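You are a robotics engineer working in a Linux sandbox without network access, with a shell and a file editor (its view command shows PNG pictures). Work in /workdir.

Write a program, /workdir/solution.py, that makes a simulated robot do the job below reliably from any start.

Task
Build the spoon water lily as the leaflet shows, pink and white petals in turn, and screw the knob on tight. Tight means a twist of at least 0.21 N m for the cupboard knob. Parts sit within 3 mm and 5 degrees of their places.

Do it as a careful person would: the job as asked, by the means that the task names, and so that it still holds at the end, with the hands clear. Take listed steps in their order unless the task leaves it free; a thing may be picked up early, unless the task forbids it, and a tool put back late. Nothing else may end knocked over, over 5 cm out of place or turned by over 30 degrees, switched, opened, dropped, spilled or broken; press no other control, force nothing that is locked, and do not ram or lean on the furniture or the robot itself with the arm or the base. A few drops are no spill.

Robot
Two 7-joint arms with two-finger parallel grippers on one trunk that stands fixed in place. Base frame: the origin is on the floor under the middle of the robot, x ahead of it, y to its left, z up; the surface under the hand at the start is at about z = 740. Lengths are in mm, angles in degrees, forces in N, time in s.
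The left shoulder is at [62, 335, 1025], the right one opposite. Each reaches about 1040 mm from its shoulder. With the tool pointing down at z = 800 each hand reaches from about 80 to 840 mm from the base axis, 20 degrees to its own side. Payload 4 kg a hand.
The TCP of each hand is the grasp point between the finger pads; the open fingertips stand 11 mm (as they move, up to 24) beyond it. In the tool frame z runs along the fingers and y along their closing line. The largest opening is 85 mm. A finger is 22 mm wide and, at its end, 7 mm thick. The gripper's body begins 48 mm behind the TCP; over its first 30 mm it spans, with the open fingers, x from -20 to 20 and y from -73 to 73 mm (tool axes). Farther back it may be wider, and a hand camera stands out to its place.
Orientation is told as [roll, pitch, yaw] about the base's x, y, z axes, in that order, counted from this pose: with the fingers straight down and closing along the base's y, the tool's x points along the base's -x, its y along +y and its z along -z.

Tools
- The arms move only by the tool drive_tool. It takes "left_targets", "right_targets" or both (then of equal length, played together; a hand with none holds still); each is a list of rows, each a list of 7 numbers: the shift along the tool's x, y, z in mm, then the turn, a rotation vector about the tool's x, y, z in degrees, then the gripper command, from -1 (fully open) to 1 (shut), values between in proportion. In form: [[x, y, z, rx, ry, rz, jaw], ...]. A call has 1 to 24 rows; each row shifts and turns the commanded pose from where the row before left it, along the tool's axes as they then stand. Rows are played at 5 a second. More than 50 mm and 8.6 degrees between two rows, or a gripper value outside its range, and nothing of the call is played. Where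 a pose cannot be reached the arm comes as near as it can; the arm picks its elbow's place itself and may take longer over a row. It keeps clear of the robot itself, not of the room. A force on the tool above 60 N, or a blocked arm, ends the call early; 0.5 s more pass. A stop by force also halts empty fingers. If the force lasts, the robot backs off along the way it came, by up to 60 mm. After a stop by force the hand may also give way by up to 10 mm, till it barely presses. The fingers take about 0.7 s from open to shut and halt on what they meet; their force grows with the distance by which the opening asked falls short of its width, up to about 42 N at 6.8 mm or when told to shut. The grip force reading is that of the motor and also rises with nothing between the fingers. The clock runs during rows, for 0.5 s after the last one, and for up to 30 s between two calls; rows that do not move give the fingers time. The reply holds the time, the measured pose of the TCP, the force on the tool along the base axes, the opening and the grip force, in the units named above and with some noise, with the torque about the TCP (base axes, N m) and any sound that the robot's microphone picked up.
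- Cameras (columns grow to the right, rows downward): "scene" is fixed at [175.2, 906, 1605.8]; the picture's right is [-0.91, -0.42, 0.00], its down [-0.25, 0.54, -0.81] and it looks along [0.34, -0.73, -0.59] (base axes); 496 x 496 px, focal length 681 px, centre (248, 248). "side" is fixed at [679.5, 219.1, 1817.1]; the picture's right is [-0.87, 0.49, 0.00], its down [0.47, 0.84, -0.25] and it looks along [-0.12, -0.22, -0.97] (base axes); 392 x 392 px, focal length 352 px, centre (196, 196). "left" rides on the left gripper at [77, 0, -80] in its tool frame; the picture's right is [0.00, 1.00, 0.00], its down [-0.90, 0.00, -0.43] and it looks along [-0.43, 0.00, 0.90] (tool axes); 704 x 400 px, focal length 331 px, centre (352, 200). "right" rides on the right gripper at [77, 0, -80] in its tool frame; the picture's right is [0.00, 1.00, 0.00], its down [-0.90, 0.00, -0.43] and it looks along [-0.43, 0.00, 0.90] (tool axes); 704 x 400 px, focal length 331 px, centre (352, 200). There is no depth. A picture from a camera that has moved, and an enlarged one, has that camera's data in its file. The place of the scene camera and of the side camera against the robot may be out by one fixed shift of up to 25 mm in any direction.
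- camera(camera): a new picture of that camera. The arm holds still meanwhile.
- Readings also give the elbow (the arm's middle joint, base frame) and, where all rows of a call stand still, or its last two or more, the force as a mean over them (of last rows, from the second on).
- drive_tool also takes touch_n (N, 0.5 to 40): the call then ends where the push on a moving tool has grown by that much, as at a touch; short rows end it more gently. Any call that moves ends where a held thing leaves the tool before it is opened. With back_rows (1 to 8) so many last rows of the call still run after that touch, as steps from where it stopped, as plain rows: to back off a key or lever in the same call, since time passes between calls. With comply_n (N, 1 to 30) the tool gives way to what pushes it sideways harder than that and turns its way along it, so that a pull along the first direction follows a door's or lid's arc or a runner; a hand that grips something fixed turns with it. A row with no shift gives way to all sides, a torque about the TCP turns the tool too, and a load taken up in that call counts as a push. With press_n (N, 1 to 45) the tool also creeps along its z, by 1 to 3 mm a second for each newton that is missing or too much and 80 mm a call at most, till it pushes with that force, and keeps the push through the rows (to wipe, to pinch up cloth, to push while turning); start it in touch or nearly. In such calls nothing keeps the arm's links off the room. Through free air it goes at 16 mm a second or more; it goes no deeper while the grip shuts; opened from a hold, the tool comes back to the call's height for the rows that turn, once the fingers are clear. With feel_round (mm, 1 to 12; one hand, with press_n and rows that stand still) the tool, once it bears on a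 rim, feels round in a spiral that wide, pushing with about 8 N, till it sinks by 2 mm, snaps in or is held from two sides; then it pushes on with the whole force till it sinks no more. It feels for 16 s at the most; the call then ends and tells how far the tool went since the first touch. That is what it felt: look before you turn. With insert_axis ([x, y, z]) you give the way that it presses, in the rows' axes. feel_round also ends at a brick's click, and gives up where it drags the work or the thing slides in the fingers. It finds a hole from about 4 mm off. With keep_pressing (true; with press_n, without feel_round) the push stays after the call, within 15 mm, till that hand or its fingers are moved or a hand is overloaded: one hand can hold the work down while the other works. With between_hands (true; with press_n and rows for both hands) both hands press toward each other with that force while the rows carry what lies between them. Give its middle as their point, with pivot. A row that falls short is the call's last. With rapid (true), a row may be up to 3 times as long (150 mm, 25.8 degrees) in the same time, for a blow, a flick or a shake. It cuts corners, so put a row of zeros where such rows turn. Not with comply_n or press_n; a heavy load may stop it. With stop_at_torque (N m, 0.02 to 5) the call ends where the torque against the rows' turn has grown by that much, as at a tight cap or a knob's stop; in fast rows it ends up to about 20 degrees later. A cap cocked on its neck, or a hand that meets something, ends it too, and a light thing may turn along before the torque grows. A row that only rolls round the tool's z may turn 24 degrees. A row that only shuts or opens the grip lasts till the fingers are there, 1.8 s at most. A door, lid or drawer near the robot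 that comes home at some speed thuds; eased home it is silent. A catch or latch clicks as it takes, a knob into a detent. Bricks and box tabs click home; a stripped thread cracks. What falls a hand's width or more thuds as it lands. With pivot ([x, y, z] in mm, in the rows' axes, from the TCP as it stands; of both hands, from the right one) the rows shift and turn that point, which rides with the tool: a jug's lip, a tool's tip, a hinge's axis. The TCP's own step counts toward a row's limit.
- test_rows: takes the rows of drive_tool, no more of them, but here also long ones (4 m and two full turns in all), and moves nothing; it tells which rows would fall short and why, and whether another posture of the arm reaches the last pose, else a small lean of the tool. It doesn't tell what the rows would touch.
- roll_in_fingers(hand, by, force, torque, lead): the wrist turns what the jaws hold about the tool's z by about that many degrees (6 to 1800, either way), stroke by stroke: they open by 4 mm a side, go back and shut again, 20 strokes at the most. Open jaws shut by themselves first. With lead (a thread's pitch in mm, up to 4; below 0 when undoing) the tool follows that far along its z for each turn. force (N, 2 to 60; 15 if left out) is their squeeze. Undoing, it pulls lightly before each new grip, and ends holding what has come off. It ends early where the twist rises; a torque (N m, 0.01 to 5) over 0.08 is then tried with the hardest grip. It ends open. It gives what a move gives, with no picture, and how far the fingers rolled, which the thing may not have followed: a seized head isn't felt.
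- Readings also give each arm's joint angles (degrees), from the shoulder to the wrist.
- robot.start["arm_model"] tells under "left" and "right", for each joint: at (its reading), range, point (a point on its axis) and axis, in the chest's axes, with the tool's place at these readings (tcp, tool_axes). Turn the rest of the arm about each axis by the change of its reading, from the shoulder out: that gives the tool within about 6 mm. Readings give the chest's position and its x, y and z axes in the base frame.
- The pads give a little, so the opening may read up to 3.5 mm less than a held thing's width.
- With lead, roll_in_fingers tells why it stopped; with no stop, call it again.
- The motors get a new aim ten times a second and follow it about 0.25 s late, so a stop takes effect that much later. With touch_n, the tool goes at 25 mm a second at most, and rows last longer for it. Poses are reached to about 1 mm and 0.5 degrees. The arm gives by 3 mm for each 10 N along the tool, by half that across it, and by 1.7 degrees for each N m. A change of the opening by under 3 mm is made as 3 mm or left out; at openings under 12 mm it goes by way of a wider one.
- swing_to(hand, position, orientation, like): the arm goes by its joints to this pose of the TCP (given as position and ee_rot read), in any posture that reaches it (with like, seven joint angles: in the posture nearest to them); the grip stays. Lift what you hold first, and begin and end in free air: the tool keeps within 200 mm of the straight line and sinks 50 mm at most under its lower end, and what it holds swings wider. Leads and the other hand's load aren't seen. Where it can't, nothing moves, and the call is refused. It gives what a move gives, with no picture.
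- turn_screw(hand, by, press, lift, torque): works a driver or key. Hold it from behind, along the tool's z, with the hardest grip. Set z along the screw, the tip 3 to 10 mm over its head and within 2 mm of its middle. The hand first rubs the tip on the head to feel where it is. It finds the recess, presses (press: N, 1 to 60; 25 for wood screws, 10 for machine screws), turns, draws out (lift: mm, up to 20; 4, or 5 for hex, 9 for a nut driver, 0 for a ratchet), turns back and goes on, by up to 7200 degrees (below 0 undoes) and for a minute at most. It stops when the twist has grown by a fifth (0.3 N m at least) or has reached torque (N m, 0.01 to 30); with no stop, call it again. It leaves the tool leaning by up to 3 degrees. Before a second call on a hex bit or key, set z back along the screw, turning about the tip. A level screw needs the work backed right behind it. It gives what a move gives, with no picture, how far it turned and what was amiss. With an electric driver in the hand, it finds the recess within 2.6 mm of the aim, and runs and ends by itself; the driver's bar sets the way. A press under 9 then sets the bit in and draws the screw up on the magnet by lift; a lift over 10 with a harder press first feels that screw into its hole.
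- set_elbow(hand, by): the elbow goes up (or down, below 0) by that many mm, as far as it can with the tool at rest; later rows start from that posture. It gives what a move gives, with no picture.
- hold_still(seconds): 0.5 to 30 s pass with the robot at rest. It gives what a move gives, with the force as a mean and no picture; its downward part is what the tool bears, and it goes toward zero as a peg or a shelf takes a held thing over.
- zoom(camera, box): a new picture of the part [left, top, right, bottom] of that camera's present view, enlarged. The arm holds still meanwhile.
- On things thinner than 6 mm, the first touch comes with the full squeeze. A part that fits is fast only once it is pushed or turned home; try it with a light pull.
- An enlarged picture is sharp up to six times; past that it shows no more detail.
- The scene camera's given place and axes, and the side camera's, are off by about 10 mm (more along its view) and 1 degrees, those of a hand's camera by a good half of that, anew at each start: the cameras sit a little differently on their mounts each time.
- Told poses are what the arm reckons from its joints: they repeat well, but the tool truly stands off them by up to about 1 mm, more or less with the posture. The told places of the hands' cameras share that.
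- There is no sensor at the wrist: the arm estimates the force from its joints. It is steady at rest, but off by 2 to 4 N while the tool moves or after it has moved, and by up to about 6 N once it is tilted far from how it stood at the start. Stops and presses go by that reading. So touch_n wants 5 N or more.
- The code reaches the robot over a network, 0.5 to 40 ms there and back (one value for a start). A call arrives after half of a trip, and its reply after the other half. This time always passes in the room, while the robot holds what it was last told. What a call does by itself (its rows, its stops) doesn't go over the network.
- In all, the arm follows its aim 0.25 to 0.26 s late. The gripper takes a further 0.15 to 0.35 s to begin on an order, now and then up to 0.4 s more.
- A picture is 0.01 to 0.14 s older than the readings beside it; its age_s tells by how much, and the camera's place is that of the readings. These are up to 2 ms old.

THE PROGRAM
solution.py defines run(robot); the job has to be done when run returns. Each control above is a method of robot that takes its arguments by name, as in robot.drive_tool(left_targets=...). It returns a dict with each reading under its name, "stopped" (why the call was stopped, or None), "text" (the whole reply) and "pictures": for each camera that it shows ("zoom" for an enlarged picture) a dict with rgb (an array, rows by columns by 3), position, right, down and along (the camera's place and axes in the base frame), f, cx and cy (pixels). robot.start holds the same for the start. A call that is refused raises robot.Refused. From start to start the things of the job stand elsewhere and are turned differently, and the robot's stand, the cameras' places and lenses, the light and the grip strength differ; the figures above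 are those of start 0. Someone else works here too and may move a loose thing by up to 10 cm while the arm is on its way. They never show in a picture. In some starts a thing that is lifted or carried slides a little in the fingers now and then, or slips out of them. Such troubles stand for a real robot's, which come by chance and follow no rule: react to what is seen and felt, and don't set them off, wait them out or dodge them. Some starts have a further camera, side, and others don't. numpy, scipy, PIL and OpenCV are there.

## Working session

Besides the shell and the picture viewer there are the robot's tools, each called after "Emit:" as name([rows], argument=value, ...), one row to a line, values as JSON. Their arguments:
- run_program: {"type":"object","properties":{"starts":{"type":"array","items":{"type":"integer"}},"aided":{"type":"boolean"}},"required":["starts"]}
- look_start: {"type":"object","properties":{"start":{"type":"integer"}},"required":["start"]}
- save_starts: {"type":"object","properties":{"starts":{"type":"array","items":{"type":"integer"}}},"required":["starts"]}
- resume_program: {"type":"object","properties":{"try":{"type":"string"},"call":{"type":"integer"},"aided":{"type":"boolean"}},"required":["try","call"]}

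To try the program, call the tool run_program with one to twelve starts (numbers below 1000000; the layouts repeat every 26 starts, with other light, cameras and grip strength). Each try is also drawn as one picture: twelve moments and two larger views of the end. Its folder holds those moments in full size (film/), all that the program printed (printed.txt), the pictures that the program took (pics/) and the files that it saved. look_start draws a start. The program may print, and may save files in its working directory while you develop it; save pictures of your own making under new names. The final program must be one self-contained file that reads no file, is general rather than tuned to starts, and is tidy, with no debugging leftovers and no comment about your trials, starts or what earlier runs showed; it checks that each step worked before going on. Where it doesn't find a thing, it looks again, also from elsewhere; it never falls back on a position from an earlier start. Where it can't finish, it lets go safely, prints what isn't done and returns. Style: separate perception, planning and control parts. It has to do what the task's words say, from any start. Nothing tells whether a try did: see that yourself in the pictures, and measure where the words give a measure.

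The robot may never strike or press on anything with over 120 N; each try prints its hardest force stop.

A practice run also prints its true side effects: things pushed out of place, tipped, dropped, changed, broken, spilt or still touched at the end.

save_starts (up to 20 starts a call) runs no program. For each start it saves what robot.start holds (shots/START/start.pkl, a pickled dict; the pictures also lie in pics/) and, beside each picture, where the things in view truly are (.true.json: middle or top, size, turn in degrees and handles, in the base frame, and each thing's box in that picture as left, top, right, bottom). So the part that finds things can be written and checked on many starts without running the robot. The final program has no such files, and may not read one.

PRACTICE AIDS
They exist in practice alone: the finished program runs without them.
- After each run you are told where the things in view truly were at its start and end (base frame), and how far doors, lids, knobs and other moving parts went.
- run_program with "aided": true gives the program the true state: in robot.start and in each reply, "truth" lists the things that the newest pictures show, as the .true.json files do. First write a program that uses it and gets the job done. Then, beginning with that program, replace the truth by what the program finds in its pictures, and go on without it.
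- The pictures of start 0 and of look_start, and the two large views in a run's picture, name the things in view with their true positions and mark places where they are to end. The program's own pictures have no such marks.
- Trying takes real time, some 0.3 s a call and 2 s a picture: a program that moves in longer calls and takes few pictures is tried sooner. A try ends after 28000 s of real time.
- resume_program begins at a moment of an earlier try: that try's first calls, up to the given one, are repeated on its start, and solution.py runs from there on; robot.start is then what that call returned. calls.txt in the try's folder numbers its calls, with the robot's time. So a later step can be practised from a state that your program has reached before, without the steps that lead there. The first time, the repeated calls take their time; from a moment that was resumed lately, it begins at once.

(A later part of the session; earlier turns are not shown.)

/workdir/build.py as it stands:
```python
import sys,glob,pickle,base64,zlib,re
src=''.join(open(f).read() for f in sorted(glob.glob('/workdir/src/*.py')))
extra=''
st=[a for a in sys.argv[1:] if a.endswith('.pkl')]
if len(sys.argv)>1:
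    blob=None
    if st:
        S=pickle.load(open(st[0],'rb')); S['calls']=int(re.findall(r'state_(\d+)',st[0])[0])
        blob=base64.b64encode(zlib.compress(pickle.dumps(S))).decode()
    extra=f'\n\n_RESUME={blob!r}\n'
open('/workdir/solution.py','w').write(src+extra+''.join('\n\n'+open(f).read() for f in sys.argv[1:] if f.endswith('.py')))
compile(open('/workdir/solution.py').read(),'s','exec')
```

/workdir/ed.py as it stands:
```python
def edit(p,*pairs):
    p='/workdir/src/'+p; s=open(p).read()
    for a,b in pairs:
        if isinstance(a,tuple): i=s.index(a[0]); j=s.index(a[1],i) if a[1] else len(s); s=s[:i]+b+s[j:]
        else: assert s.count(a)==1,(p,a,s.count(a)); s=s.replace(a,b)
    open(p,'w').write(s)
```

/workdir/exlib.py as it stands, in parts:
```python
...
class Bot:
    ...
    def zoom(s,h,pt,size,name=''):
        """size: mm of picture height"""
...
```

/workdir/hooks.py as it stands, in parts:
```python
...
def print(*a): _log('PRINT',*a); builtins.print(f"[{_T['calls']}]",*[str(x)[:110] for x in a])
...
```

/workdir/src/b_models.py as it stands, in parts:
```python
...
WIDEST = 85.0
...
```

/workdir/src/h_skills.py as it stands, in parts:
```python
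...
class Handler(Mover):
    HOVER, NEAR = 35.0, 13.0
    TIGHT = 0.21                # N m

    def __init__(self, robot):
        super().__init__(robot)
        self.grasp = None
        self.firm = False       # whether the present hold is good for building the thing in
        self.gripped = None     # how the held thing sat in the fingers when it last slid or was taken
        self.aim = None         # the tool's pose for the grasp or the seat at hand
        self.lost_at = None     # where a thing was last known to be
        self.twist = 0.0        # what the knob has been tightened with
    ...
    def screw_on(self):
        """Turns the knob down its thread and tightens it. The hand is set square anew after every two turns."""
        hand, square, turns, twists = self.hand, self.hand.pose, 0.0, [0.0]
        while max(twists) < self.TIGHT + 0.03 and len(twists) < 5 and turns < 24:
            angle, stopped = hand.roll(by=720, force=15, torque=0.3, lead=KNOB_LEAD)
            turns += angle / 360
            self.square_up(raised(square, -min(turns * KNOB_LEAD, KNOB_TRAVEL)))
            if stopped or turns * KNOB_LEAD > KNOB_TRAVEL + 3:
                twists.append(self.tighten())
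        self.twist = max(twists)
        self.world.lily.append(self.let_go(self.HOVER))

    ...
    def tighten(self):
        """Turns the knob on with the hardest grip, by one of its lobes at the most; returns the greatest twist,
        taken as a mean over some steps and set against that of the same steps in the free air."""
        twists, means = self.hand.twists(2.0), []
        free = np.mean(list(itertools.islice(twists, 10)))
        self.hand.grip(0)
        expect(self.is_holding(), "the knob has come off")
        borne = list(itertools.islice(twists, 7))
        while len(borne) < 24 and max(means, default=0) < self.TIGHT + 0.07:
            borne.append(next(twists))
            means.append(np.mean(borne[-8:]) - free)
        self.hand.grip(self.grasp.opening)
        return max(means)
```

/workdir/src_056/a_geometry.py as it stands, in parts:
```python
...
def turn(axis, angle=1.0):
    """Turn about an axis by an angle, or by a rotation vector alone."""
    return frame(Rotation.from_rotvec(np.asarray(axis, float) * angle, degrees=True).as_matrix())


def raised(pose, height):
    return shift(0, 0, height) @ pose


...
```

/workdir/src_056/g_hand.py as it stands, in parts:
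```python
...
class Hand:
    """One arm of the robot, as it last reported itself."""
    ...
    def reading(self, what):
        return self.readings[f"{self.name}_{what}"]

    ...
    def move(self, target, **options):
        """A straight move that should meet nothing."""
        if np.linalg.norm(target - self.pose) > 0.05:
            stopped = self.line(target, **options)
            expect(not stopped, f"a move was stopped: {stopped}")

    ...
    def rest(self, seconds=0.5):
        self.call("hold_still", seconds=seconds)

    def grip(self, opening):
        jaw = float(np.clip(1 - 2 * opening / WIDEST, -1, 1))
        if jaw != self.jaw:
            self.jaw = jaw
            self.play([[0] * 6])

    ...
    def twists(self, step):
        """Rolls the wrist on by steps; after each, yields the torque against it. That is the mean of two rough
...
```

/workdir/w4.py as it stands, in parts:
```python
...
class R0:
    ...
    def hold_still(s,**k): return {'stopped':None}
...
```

```bash
cd /workdir; for s in 192 196 197 202; do grep -h "tighten\|roll_in" runs/062_start$s/log.txt | cut -c1-330; echo; done
```

```text
[1106 1531s]    call roll_in_fingers {} stopped: None {'fingers rolled': 720.0, 'strokes': 5} [443.3, 14.8, 879.2] [-0.8, -0.2, 0.7] 45.6 [0.09, -0.28, 0.14]
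[1111 1588s]    call roll_in_fingers {} stopped: None {'fingers rolled': 720.0, 'strokes': 5} [443.7, 14.5, 877.8] [-0.3, -0.4, -0.2] 45.6 [0.18, -0.22, 0.1]
[1116 1649s]    call roll_in_fingers {} stopped: None {'fingers rolled': 720.0, 'strokes': 5} [444.0, 14.9, 875.6] [-1.2, 1.9, 1.7] 45.2 [-0.22, -0.4, 0.01]
[1121 1709s]    call roll_in_fingers {} stopped: the twist at the wrist rose to the torque asked for {'fingers rolled': 11.0, 'strokes': 2} [444.0, 15.2, 876.3] [0.4, 1.0, 0.2] 45.6 [-0.32, -0.02, 0.24]
[1145 1749s]    tighten 0.284 d=[ 0.07 -0.31 -0.3 ] r=[ 0.2  0.  36.1]  
[1148 1752s] PRINT The lily is built, and its knob is tightened with about 0.28 N m.

[1460 1965s]    call roll_in_fingers {} stopped: None {'fingers rolled': 720.0, 'strokes': 5} [609.6, -191.7, 881.1] [-1.1, 0.4, -1.1] 46.1 [0.08, -0.08, -0.03]
[1465 2033s]    call roll_in_fingers {} stopped: None {'fingers rolled': 720.0, 'strokes': 5} [609.9, -191.7, 879.2] [-1.4, 1.8, -1.0] 46.1 [-0.16, -0.22, -0.1]
[1470 2092s]    call roll_in_fingers {} stopped: None {'fingers rolled': 720.0, 'strokes': 5} [609.8, -191.7, 875.7] [-1.3, -1.1, -1.3] 45.5 [0.26, -0.2, -0.07]
[1475 2152s]    call roll_in_fingers {} stopped: the twist at the wrist rose to the torque asked for {'fingers rolled': 17.0, 'strokes': 2} [610.4, -191.5, 876.3] [-1.2, 0.8, -1.1] 45.5 [-0.07, -0.24, -0.08]
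[1499 2192s]    tighten 0.288 d=[-0.18 -0.24 -0.1 ] r=[-0.  -0.2 36.1]  
[1502 2194s] PRINT The lily is built, and its knob is tightened with about 0.29 N m.

[1491 2112s]    call roll_in_fingers {} stopped: None {'fingers rolled': 720.0, 'strokes': 5} [461.8, 178.4, 877.4] [-0.4, 0.4, 1.6] 45.2 [-0.01, -0.27, -0.05]
[1496 2173s]    call roll_in_fingers {} stopped: None {'fingers rolled': 720.0, 'strokes': 5} [461.9, 177.3, 875.5] [-0.3, -0.4, -0.8] 46.4 [-0.01, -0.11, -0.15]
[1501 2234s]    call roll_in_fingers {} stopped: the twist at the wrist rose to the torque asked for {'fingers rolled': 680.0, 'strokes': 6} [462.2, 177.3, 872.8] [-1.0, -1.3, 0.0] 45.2 [0.32, -0.3, -0.04]
[1532 2332s]    tighten 0.280 d=[ 0.41  0.06 -0.1 ] r=[-0.1 -0.2 50.2]  
[1535 2336s] PRINT The lily is built, and its knob is tightened with about 0.28 N m.

[1500 1930s]    call roll_in_fingers {} stopped: None {'fingers rolled': 720.0, 'strokes': 5} [672.9, -32.1, 881.1] [-2.7, -0.4, 1.2] 45.9 [0.16, -0.23, 0.23]
[1505 1999s]    call roll_in_fingers {} stopped: None {'fingers rolled': 720.0, 'strokes': 5} [672.3, -31.8, 878.4] [-2.7, 0.6, 0.8] 45.5 [0.03, -0.19, 0.14]
[1510 2058s]    call roll_in_fingers {} stopped: None {'fingers rolled': 720.0, 'strokes': 5} [673.0, -32.2, 877.5] [-2.8, 0.2, 2.0] 45.5 [0.1, -0.27, 0.17]
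[1515 2117s]    call roll_in_fingers {} stopped: the twist at the wrist rose to the torque asked for {'fingers rolled': 11.0, 'strokes': 2} [671.4, -32.3, 877.3] [-1.9, 1.4, 1.0] 45.5 [-0.06, -0.33, 0.11]
[1540 2158s]    tighten 0.283 d=[ 0.76 -0.03 -0.3 ] r=[ 0.1  0.1 38.1]  
[1543 2160s] PRINT The lily is built, and its knob is tightened with about 0.28 N m.
```

```bash
cd /workdir && python - <<'E'
import glob,cv2,numpy as np,re
tiles=[]
for d in sorted(glob.glob('runs/063_*')):
    im=cv2.imread(sorted(glob.glob(d+'/film/11_*'))[0])
    hsv=cv2.cvtColor(im,cv2.COLOR_BGR2HSV)
    m=((hsv[...,0]>125)&(hsv[...,0]<170)&(hsv[...,1]>70)&(hsv[...,2]>60))
    y,x=np.median(np.argwhere(m),axis=0).astype(int)
    r=50*im.shape[0]//496
    t=cv2.resize(im[y-r:y+r,x-r:x+r],(360,360),interpolation=cv2.INTER_CUBIC); cv2.putText(t,d[-3:],(5,20),0,0.7,(0,0,0),2); tiles.append(t)
print(im.shape)
cv2.imwrite('o.png',np.vstack([np.hstack(tiles[k:k+4]) for k in(0,4,8)]))
E
```

```text
(400, 640, 3)
```

View /workdir/o.png

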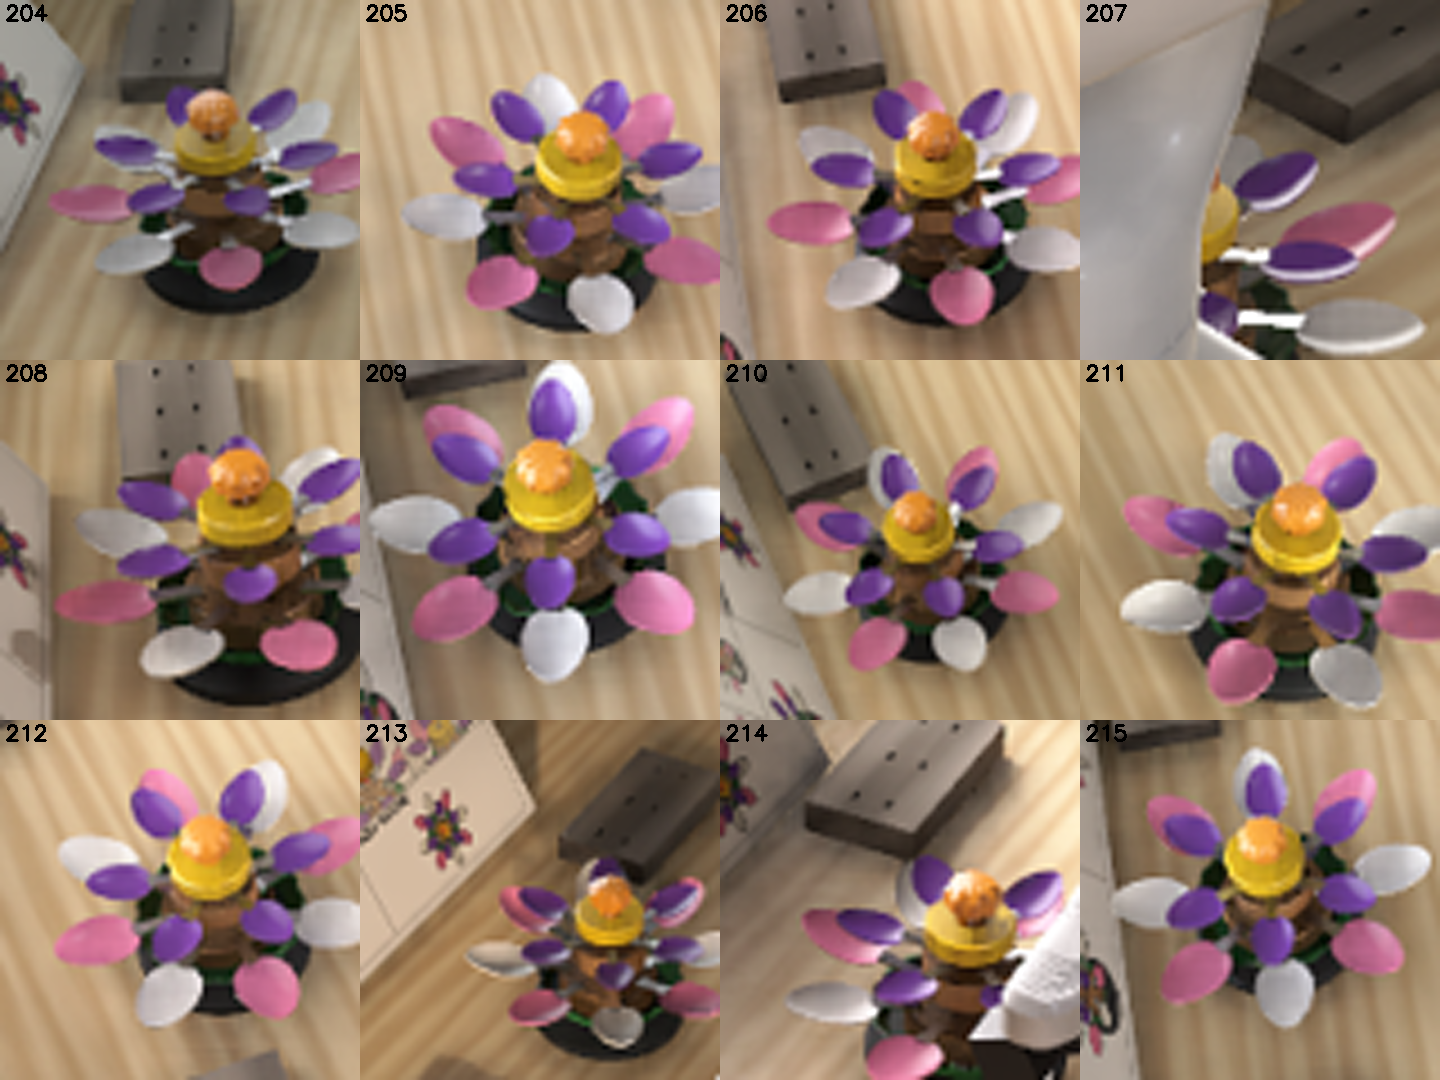

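```bash
cd /workdir && for s in 204 207 215; do echo == $s; tail -n 130 runs/063_start$s/calls.txt | awk '{k=$NF; if(k!=p){printf "%s@%s(%ss) ", k,$1,$2}; p=k} END{print $0}'; done; head -5 runs/063_start207/calls.txt; grep -h "tighten" runs/05[1369]_*/log.txt runs/062*/log.txt | awk '{print $4, $NF}' | tr -d ']' | sort -n | awk '{printf "%s/%s ",$1,$2}'
```

```text
== 204
drive_tool@1600(2241.6s) hold_still@1607(2250.2s) zoom@1608(2250.2s) drive_tool@1609(2251.4s) swing_to@1610(2254.4s) hold_still@1611(2255.4s) zoom@1612(2255.4s) hold_still@1613(2256.5s) zoom@1614(2256.5s) drive_tool@1615(2257.6s) hold_still@1617(2259.8s) zoom@1618(2259.8s) drive_tool@1619(2260.7s) hold_still@1624(2267.3s) zoom@1625(2267.3s) drive_tool@1626(2268.4s) swing_to@1629(2274.4s) hold_still@1630(2275.4s) camera@1631(2275.4s) drive_tool@1632(2279.4s) hold_still@1633(2280.5s) zoom@1634(2280.5s) drive_tool@1635(2282.9s) hold_still@1636(2283.9s) zoom@1637(2283.9s) drive_tool@1638(2285.2s) hold_still@1646(2295.1s) zoom@1647(2295.1s) drive_tool@1648(2296.4s) swing_to@1649(2298.1s) hold_still@1651(2301.0s) zoom@1652(2301.1s) hold_still@1653(2302.1s) zoom@1654(2302.1s) drive_tool@1655(2303.0s) swing_to@1656(2309.8s) drive_tool@1658(2317.4s) hold_still@1659(2318.4s) zoom@1660(2318.5s) drive_tool@1661(2319.4s) hold_still@1664(2322.7s) zoom@1665(2322.7s) drive_tool@1666(2323.6s) roll_in_fingers@1669(2384.3s) drive_tool@1670(2385.5s) roll_in_fingers@1674(2441.0s) drive_tool@1675(2442.2s) roll_in_fingers@1679(2500.4s) drive_tool@1680(2501.7s) roll_in_fingers@1684(2521.3s) drive_tool@1685(2522.6s) swing_to@1728(2572.1s) 1729 2574.6 s swing_to
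== 207
hold_still@1199(1599.0s) zoom@1200(1599.0s) drive_tool@1201(1600.3s) hold_still@1209(1610.2s) zoom@1210(1610.2s) drive_tool@1211(1611.7s) swing_to@1212(1614.1s) hold_still@1214(1617.3s) zoom@1215(1617.3s) hold_still@1216(1618.4s) zoom@1217(1618.4s) swing_to@1218(1625.0s) drive_tool@1220(1632.3s) hold_still@1221(1633.3s) zoom@1222(1633.3s) drive_tool@1223(1634.2s) hold_still@1230(1643.5s) zoom@1231(1643.5s) drive_tool@1232(1644.4s) swing_to@1235(1654.3s) hold_still@1237(1663.4s) camera@1238(1663.4s) drive_tool@1239(1667.6s) hold_still@1240(1668.6s) zoom@1241(1668.6s) drive_tool@1242(1671.0s) hold_still@1243(1672.0s) zoom@1244(1672.0s) drive_tool@1245(1673.2s) hold_still@1253(1683.3s) zoom@1254(1683.3s) drive_tool@1255(1684.3s) swing_to@1256(1692.4s) hold_still@1258(1701.4s) zoom@1259(1701.4s) hold_still@1260(1702.5s) zoom@1261(1702.5s) drive_tool@1262(1703.3s) hold_still@1264(1705.3s) zoom@1265(1705.3s) drive_tool@1266(1706.3s) roll_in_fingers@1273(1765.3s) drive_tool@1274(1766.5s) roll_in_fingers@1278(1821.6s) drive_tool@1279(1822.8s) roll_in_fingers@1283(1890.3s) drive_tool@1284(1891.5s) swing_to@1327(1944.8s) 1328 1947.1 s swing_to
== 215
zoom@1436(2089.0s) drive_tool@1437(2091.1s) hold_still@1438(2092.1s) zoom@1439(2092.1s) drive_tool@1440(2093.4s) hold_still@1448(2103.7s) zoom@1449(2103.7s) drive_tool@1450(2105.9s) swing_to@1451(2107.5s) hold_still@1455(2113.7s) zoom@1456(2113.8s) hold_still@1457(2114.8s) zoom@1458(2114.9s) drive_tool@1459(2115.8s) swing_to@1460(2119.0s) drive_tool@1462(2123.0s) hold_still@1463(2124.1s) zoom@1464(2124.1s) drive_tool@1465(2125.8s) hold_still@1472(2134.9s) zoom@1473(2134.9s) drive_tool@1474(2135.9s) swing_to@1475(2138.0s) drive_tool@1479(2145.6s) swing_to@1480(2148.4s) hold_still@1481(2149.5s) camera@1482(2149.5s) drive_tool@1483(2153.7s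) hold_still@1484(2154.7s) zoom@1485(2154.8s) drive_tool@1486(2157.1s) hold_still@1487(2158.1s) zoom@1488(2158.2s) drive_tool@1489(2159.4s) hold_still@1497(2169.5s) zoom@1498(2169.6s) drive_tool@1499(2170.8s) swing_to@1500(2171.8s) hold_still@1503(2176.8s) zoom@1504(2176.8s) hold_still@1505(2177.9s) zoom@1506(2177.9s) drive_tool@1507(2178.8s) hold_still@1509(2180.8s) zoom@1510(2180.8s) drive_tool@1511(2181.8s) hold_still@1515(2186.3s) zoom@1516(2186.3s) drive_tool@1517(2187.3s) roll_in_fingers@1519(2251.1s) drive_tool@1520(2252.4s) roll_in_fingers@1524(2310.2s) drive_tool@1525(2311.5s) roll_in_fingers@1529(2369.7s) drive_tool@1530(2371.0s) roll_in_fingers@1534(2391.3s) drive_tool@1535(2392.5s) swing_to@1564(2427.7s) 1565 2430.1 s swing_to
1 2.3 s swing_to
2 4.2 s swing_to
3 12.0 s swing_to
4 19.7 s swing_to
5 20.7 s hold_still
The/m. The/m. The/m. The/m. The/m. The/m. The/m. The/m. The/m. The/m. The/m. The/m. The/m. The/m. The/m. The/m. The/m. The/m. The/m. The/m. The/m. The/m. The/m. The/m. The/m. The/m. The/m. The/m. The/m. The/m. The/m. The/m. The/m. The/m. The/m. The/m. The/m. The/m. The/m. The/m. The/m. The/m. The/m. The/m. The/m. The/m. The/m. The/m. The/m. The/m. The/m. The/m. The/m. The/m. 0.226/68.1 0.280/50.2 0.281/ 0.281/42.1 0.282/41.7 0.282/48.1 0.283/38.1 0.284/36.1 0.284/36.1 0.285/42.1 0.286/58.2 0.288/ 0.288/36.1 0.289/ 0.289/36.1 0.290/40.2 0.291/35.9 0.291/51.9 0.292/35.6 0.292/43.9 0.293/35.8 0.294/36.1 0.299/50.1 0.301/43.8 0.304/36.1 0.306/35.8 0.307/ 0.308/36.3 0.311/ 0.312/35.3 0.312/35.9 0.314/36.2 0.316/35.9 0.318/35.7 0.321/36.3 0.322/36.3 0.325/36.3 0.327/36.2 0.330/35.8 0.330/36.1 0.331/36.3 0.332/35.8 0.334/35.9 0.339/36.3 0.340/ 0.342/36.1 0.356/ 0.359/ 0.360/ 0.361/36.2 0.371/36.2 0.376/36.3 0.391/35.9 0.392/36.1 0.394/36.2 
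```

```bash
cd /workdir && tail -n 46 runs/063_start207/calls.txt | awk '{printf "%s:%s ",$1,$2}'; cat > exk.py <<'E'
def run(robot):
    np.set_printoptions(precision=2,suppress=True,linewidth=250)
    import pickle
    r=robot.hold_still(seconds=0.5)
    print({k:v for k,v in r.items() if 'width' in k or 'position' in k or 'grip' in k})
    name=min(('left','right'),key=lambda n:r[n+'_position'][2])
    h=Hand.__new__(Hand); h.robot,h.name,h.readings=robot,name,dict(r); h.jaw=1-2*h.opening/WIDEST
    sq=h.pose
    print(h.posture)
    def pic(): robot.zoom(camera=name,box=[176,200,528,400])
    for k in range(4):
        h.grip(43); 
        for share in (0.5,1): h.move(sq@turn(Z,-20-11*k))
        h.rest(); pic()
        tw=h.twists(2.0); free=np.array(list(itertools.islice(tw,10)))
        h.grip(0); out=[]; wd=[]; gf=[]
        for i in range(30):
            out.append(next(tw)); wd.append(h.opening); gf.append(h.reading('grip_force'))
        print('free',free.mean(),free.std()); print(np.array(out)-free.mean()); print(np.array(wd),np.mean(gf))
        h.grip(43); h.rest()
    h.move(raised(sq,40))
E
python build.py exk.py
```

```text
1283:1890.3 1284:1891.5 1285:1892.2 1286:1894.9 1287:1897.8 1288:1898.9 1289:1900.0 1290:1901.1 1291:1902.2 1292:1903.3 1293:1904.5 1294:1905.6 1295:1906.7 1296:1907.8 1297:1908.9 1298:1910.0 1299:1911.1 1300:1912.2 1301:1913.3 1302:1914.4 1303:1915.5 1304:1916.6 1305:1917.8 1306:1918.9 1307:1920.0 1308:1921.1 1309:1922.2 1310:1923.3 1311:1925.2 1312:1926.3 1313:1927.4 1314:1928.5 1315:1929.6 1316:1930.7 1317:1931.8 1318:1932.9 1319:1934.0 1320:1935.1 1321:1936.2 1322:1937.3 1323:1939.2 1324:1940.3 1325:1941.4 1326:1942.3 1327:1944.8 1328:1947.1 
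```

Emit:
resume_program(try="063_start207", call=1323)

```text
start 207: the program ran to its end; ended at 2153 s after 191 calls; force stops 0; side effects: none; picture: runs/064_start207/film.png
truly, at the start (base frame, mm): lily stand middle [593.0, -8.0, 795.0], turned -177.0 degrees; tart tin middle [380.0, -110.0, 748.0], turned -69.0 degrees; large hub middle [454.0, -316.0, 756.0], turned 22.0 degrees; soup spoon middle [467.0, 97.0, 743.0], turned -101.0 degrees; soup spoon middle [380.0, 184.0, 743.0], turned -93.0 degrees; soup spoon middle [733.0, 29.0, 743.0], turned -137.0 degrees; soup spoon middle [610.0, 122.0, 761.0], turned 93.0 degrees; soup spoon middle [790.0, 343.0, 743.0], turned -145.0 degrees; soup spoon middle [465.0, 405.0, 743.0], turned -145.0 degrees; soup spoon middle [746.0, 110.0, 743.0], turned 129.0 degrees; soup spoon middle [454.0, 292.0, 743.0], turned -168.0 degrees; small hub middle [671.0, -419.0, 761.0], turned 46.0 degrees; teaspoon middle [777.0, -424.0, 742.0], turned 109.0 degrees; teaspoon middle [657.0, -112.0, 742.0], turned -13.0 degrees; teaspoon middle [546.0, -212.0, 742.0], turned 18.0 degrees; teaspoon middle [613.0, -126.0, 742.0], turned 162.0 degrees
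truly, at the end (base frame, mm): lily stand middle [589.0, -6.0, 795.0], turned 166.0 degrees; tart tin middle [590.0, -7.0, 770.0], turned -89.0 degrees; large hub middle [590.0, -6.0, 780.0], turned -168.0 degrees; soup spoon middle [522.0, -21.0, 787.0], turned -168.0 degrees; soup spoon middle [532.0, 32.0, 787.0], turned 147.0 degrees; soup spoon middle [605.0, -74.0, 787.0], turned -78.0 degrees; soup spoon middle [627.0, 53.0, 787.0], turned 57.0 degrees; soup spoon middle [575.0, 62.0, 787.0], turned 102.0 degrees; soup spoon middle [553.0, -65.0, 787.0], turned -123.0 degrees; soup spoon middle [658.0, 9.0, 787.0], turned 12.0 degrees; soup spoon middle [648.0, -44.0, 787.0], turned -33.0 degrees; small hub middle [589.0, -6.0, 818.0], turned 11.0 degrees; teaspoon middle [541.0, -16.0, 817.0], turned -169.0 degrees; teaspoon middle [621.0, -43.0, 817.0], turned -49.0 degrees; teaspoon middle [637.0, 3.0, 817.0], turned 11.0 degrees; teaspoon middle [605.0, 40.0, 817.0], turned 71.0 degrees
{'left_position': [300.0, 380.5, 960.1], 'left_width': 16.0, 'left_grip_force': 0.0, 'right_position': [592.6, -7.5, 874.6], 'right_width': 43.6, 'right_grip_force': 0.1, 'chest position': [0.1, -0.0, 1025.0]}
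[ 33.2  51.6   2.4  57.3   0.4  72.  -34. ]
free 0.12026622706140042 0.06742112878016172
[0.04 0.27 0.29 0.27 0.32 0.32 0.24 0.14 0.18 0.24 0.15 0.16 0.15 0.13 0.14 0.2  0.11 0.37 0.26 0.13 0.3  0.3  0.3  0.27 0.25 0.09 0.24 0.27 0.23 0.28]
[30.8 30.8 30.8 30.8 31.2 31.2 31.2 31.2 31.2 31.2 31.2 31.2 31.2 30.8 30.8 30.8 30.8 30.8 30.8 31.2 31.2 31.2 31.2 31.2 31.2 31.2 31.2 31.2 31.2 30.8] 24.813333333333333
free 0.13227019872334064 0.07996045659367199
[-0.01  0.05  0.14  0.13  0.24  0.31  0.44  0.35  0.32  0.28  0.23  0.24  0.33  0.22  0.19  0.14  0.25  0.29  0.34  0.31  0.29  0.2   0.37  0.31  0.18  0.23  0.23  0.18  0.19  0.29]
[31.2 31.2 31.2 30.8 30.8 30.8 31.2 31.2 31.2 31.2 31.2 31.2 31.2 31.2 31.2 30.8 30.8 30.8 30.8 31.2 31.2 31.2 31.2 31.2 31.2 31.2 31.2 30.8 30.8 30.8] 24.836666666666666
free 0.06125712744202046 0.04252476265116726
[0.24 0.31 0.39 0.38 0.37 0.35 0.43 0.41 0.16 0.35 0.2  0.27 0.36 0.26 0.31 0.26 0.39 0.32 0.26 0.2  0.25 0.17 0.26 0.14 0.28 0.17 0.32 0.27 0.38 0.36]
[30.8 30.8 30.8 31.2 31.2 31.2 31.2 31.2 31.2 31.2 31.2 31.2 30.8 30.8 30.8 30.8 31.2 31.2 31.2 31.2 31.2 31.2 31.2 30.8 30.8 30.8 30.8 30.8 31.2 31.2] 24.94333333333333
free 0.06982460215272754 0.04648946512738268
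[0.37 0.58 0.53 0.34 0.34 0.25 0.23 0.27 0.18 0.3  0.4  0.4  0.42 0.41 0.33 0.4  0.3  0.24 0.22 0.15 0.29 0.32 0.36 0.4  0.33 0.3  0.34 0.43 0.31 0.31]
[31.2 31.2 31.2 31.2 31.2 31.2 31.2 31.2 30.8 30.8 30.8 31.2 31.2 31.2 31.2 31.2 31.2 31.2 31.2 31.2 30.8 30.8 30.8 31.2 31.2 31.2 31.2 31.2 31.2 31.2] 24.823333333333334
```

```bash
cd /workdir && python - <<'E'
from ed import edit
edit('h_skills.py',('''    TIGHT = 0.21                # N m
''','''    TIGHT, WELL_TIGHT = 0.21, 0.28      # N m; the second leaves room for the error of the measure
'''),('max(twists) < self.TIGHT + 0.03','max(twists) < self.WELL_TIGHT'),('max(means, default=0) < self.TIGHT + 0.07','max(means, default=0) < self.WELL_TIGHT'))
E
python build.py hooks.py
```

```text
(no output)
```

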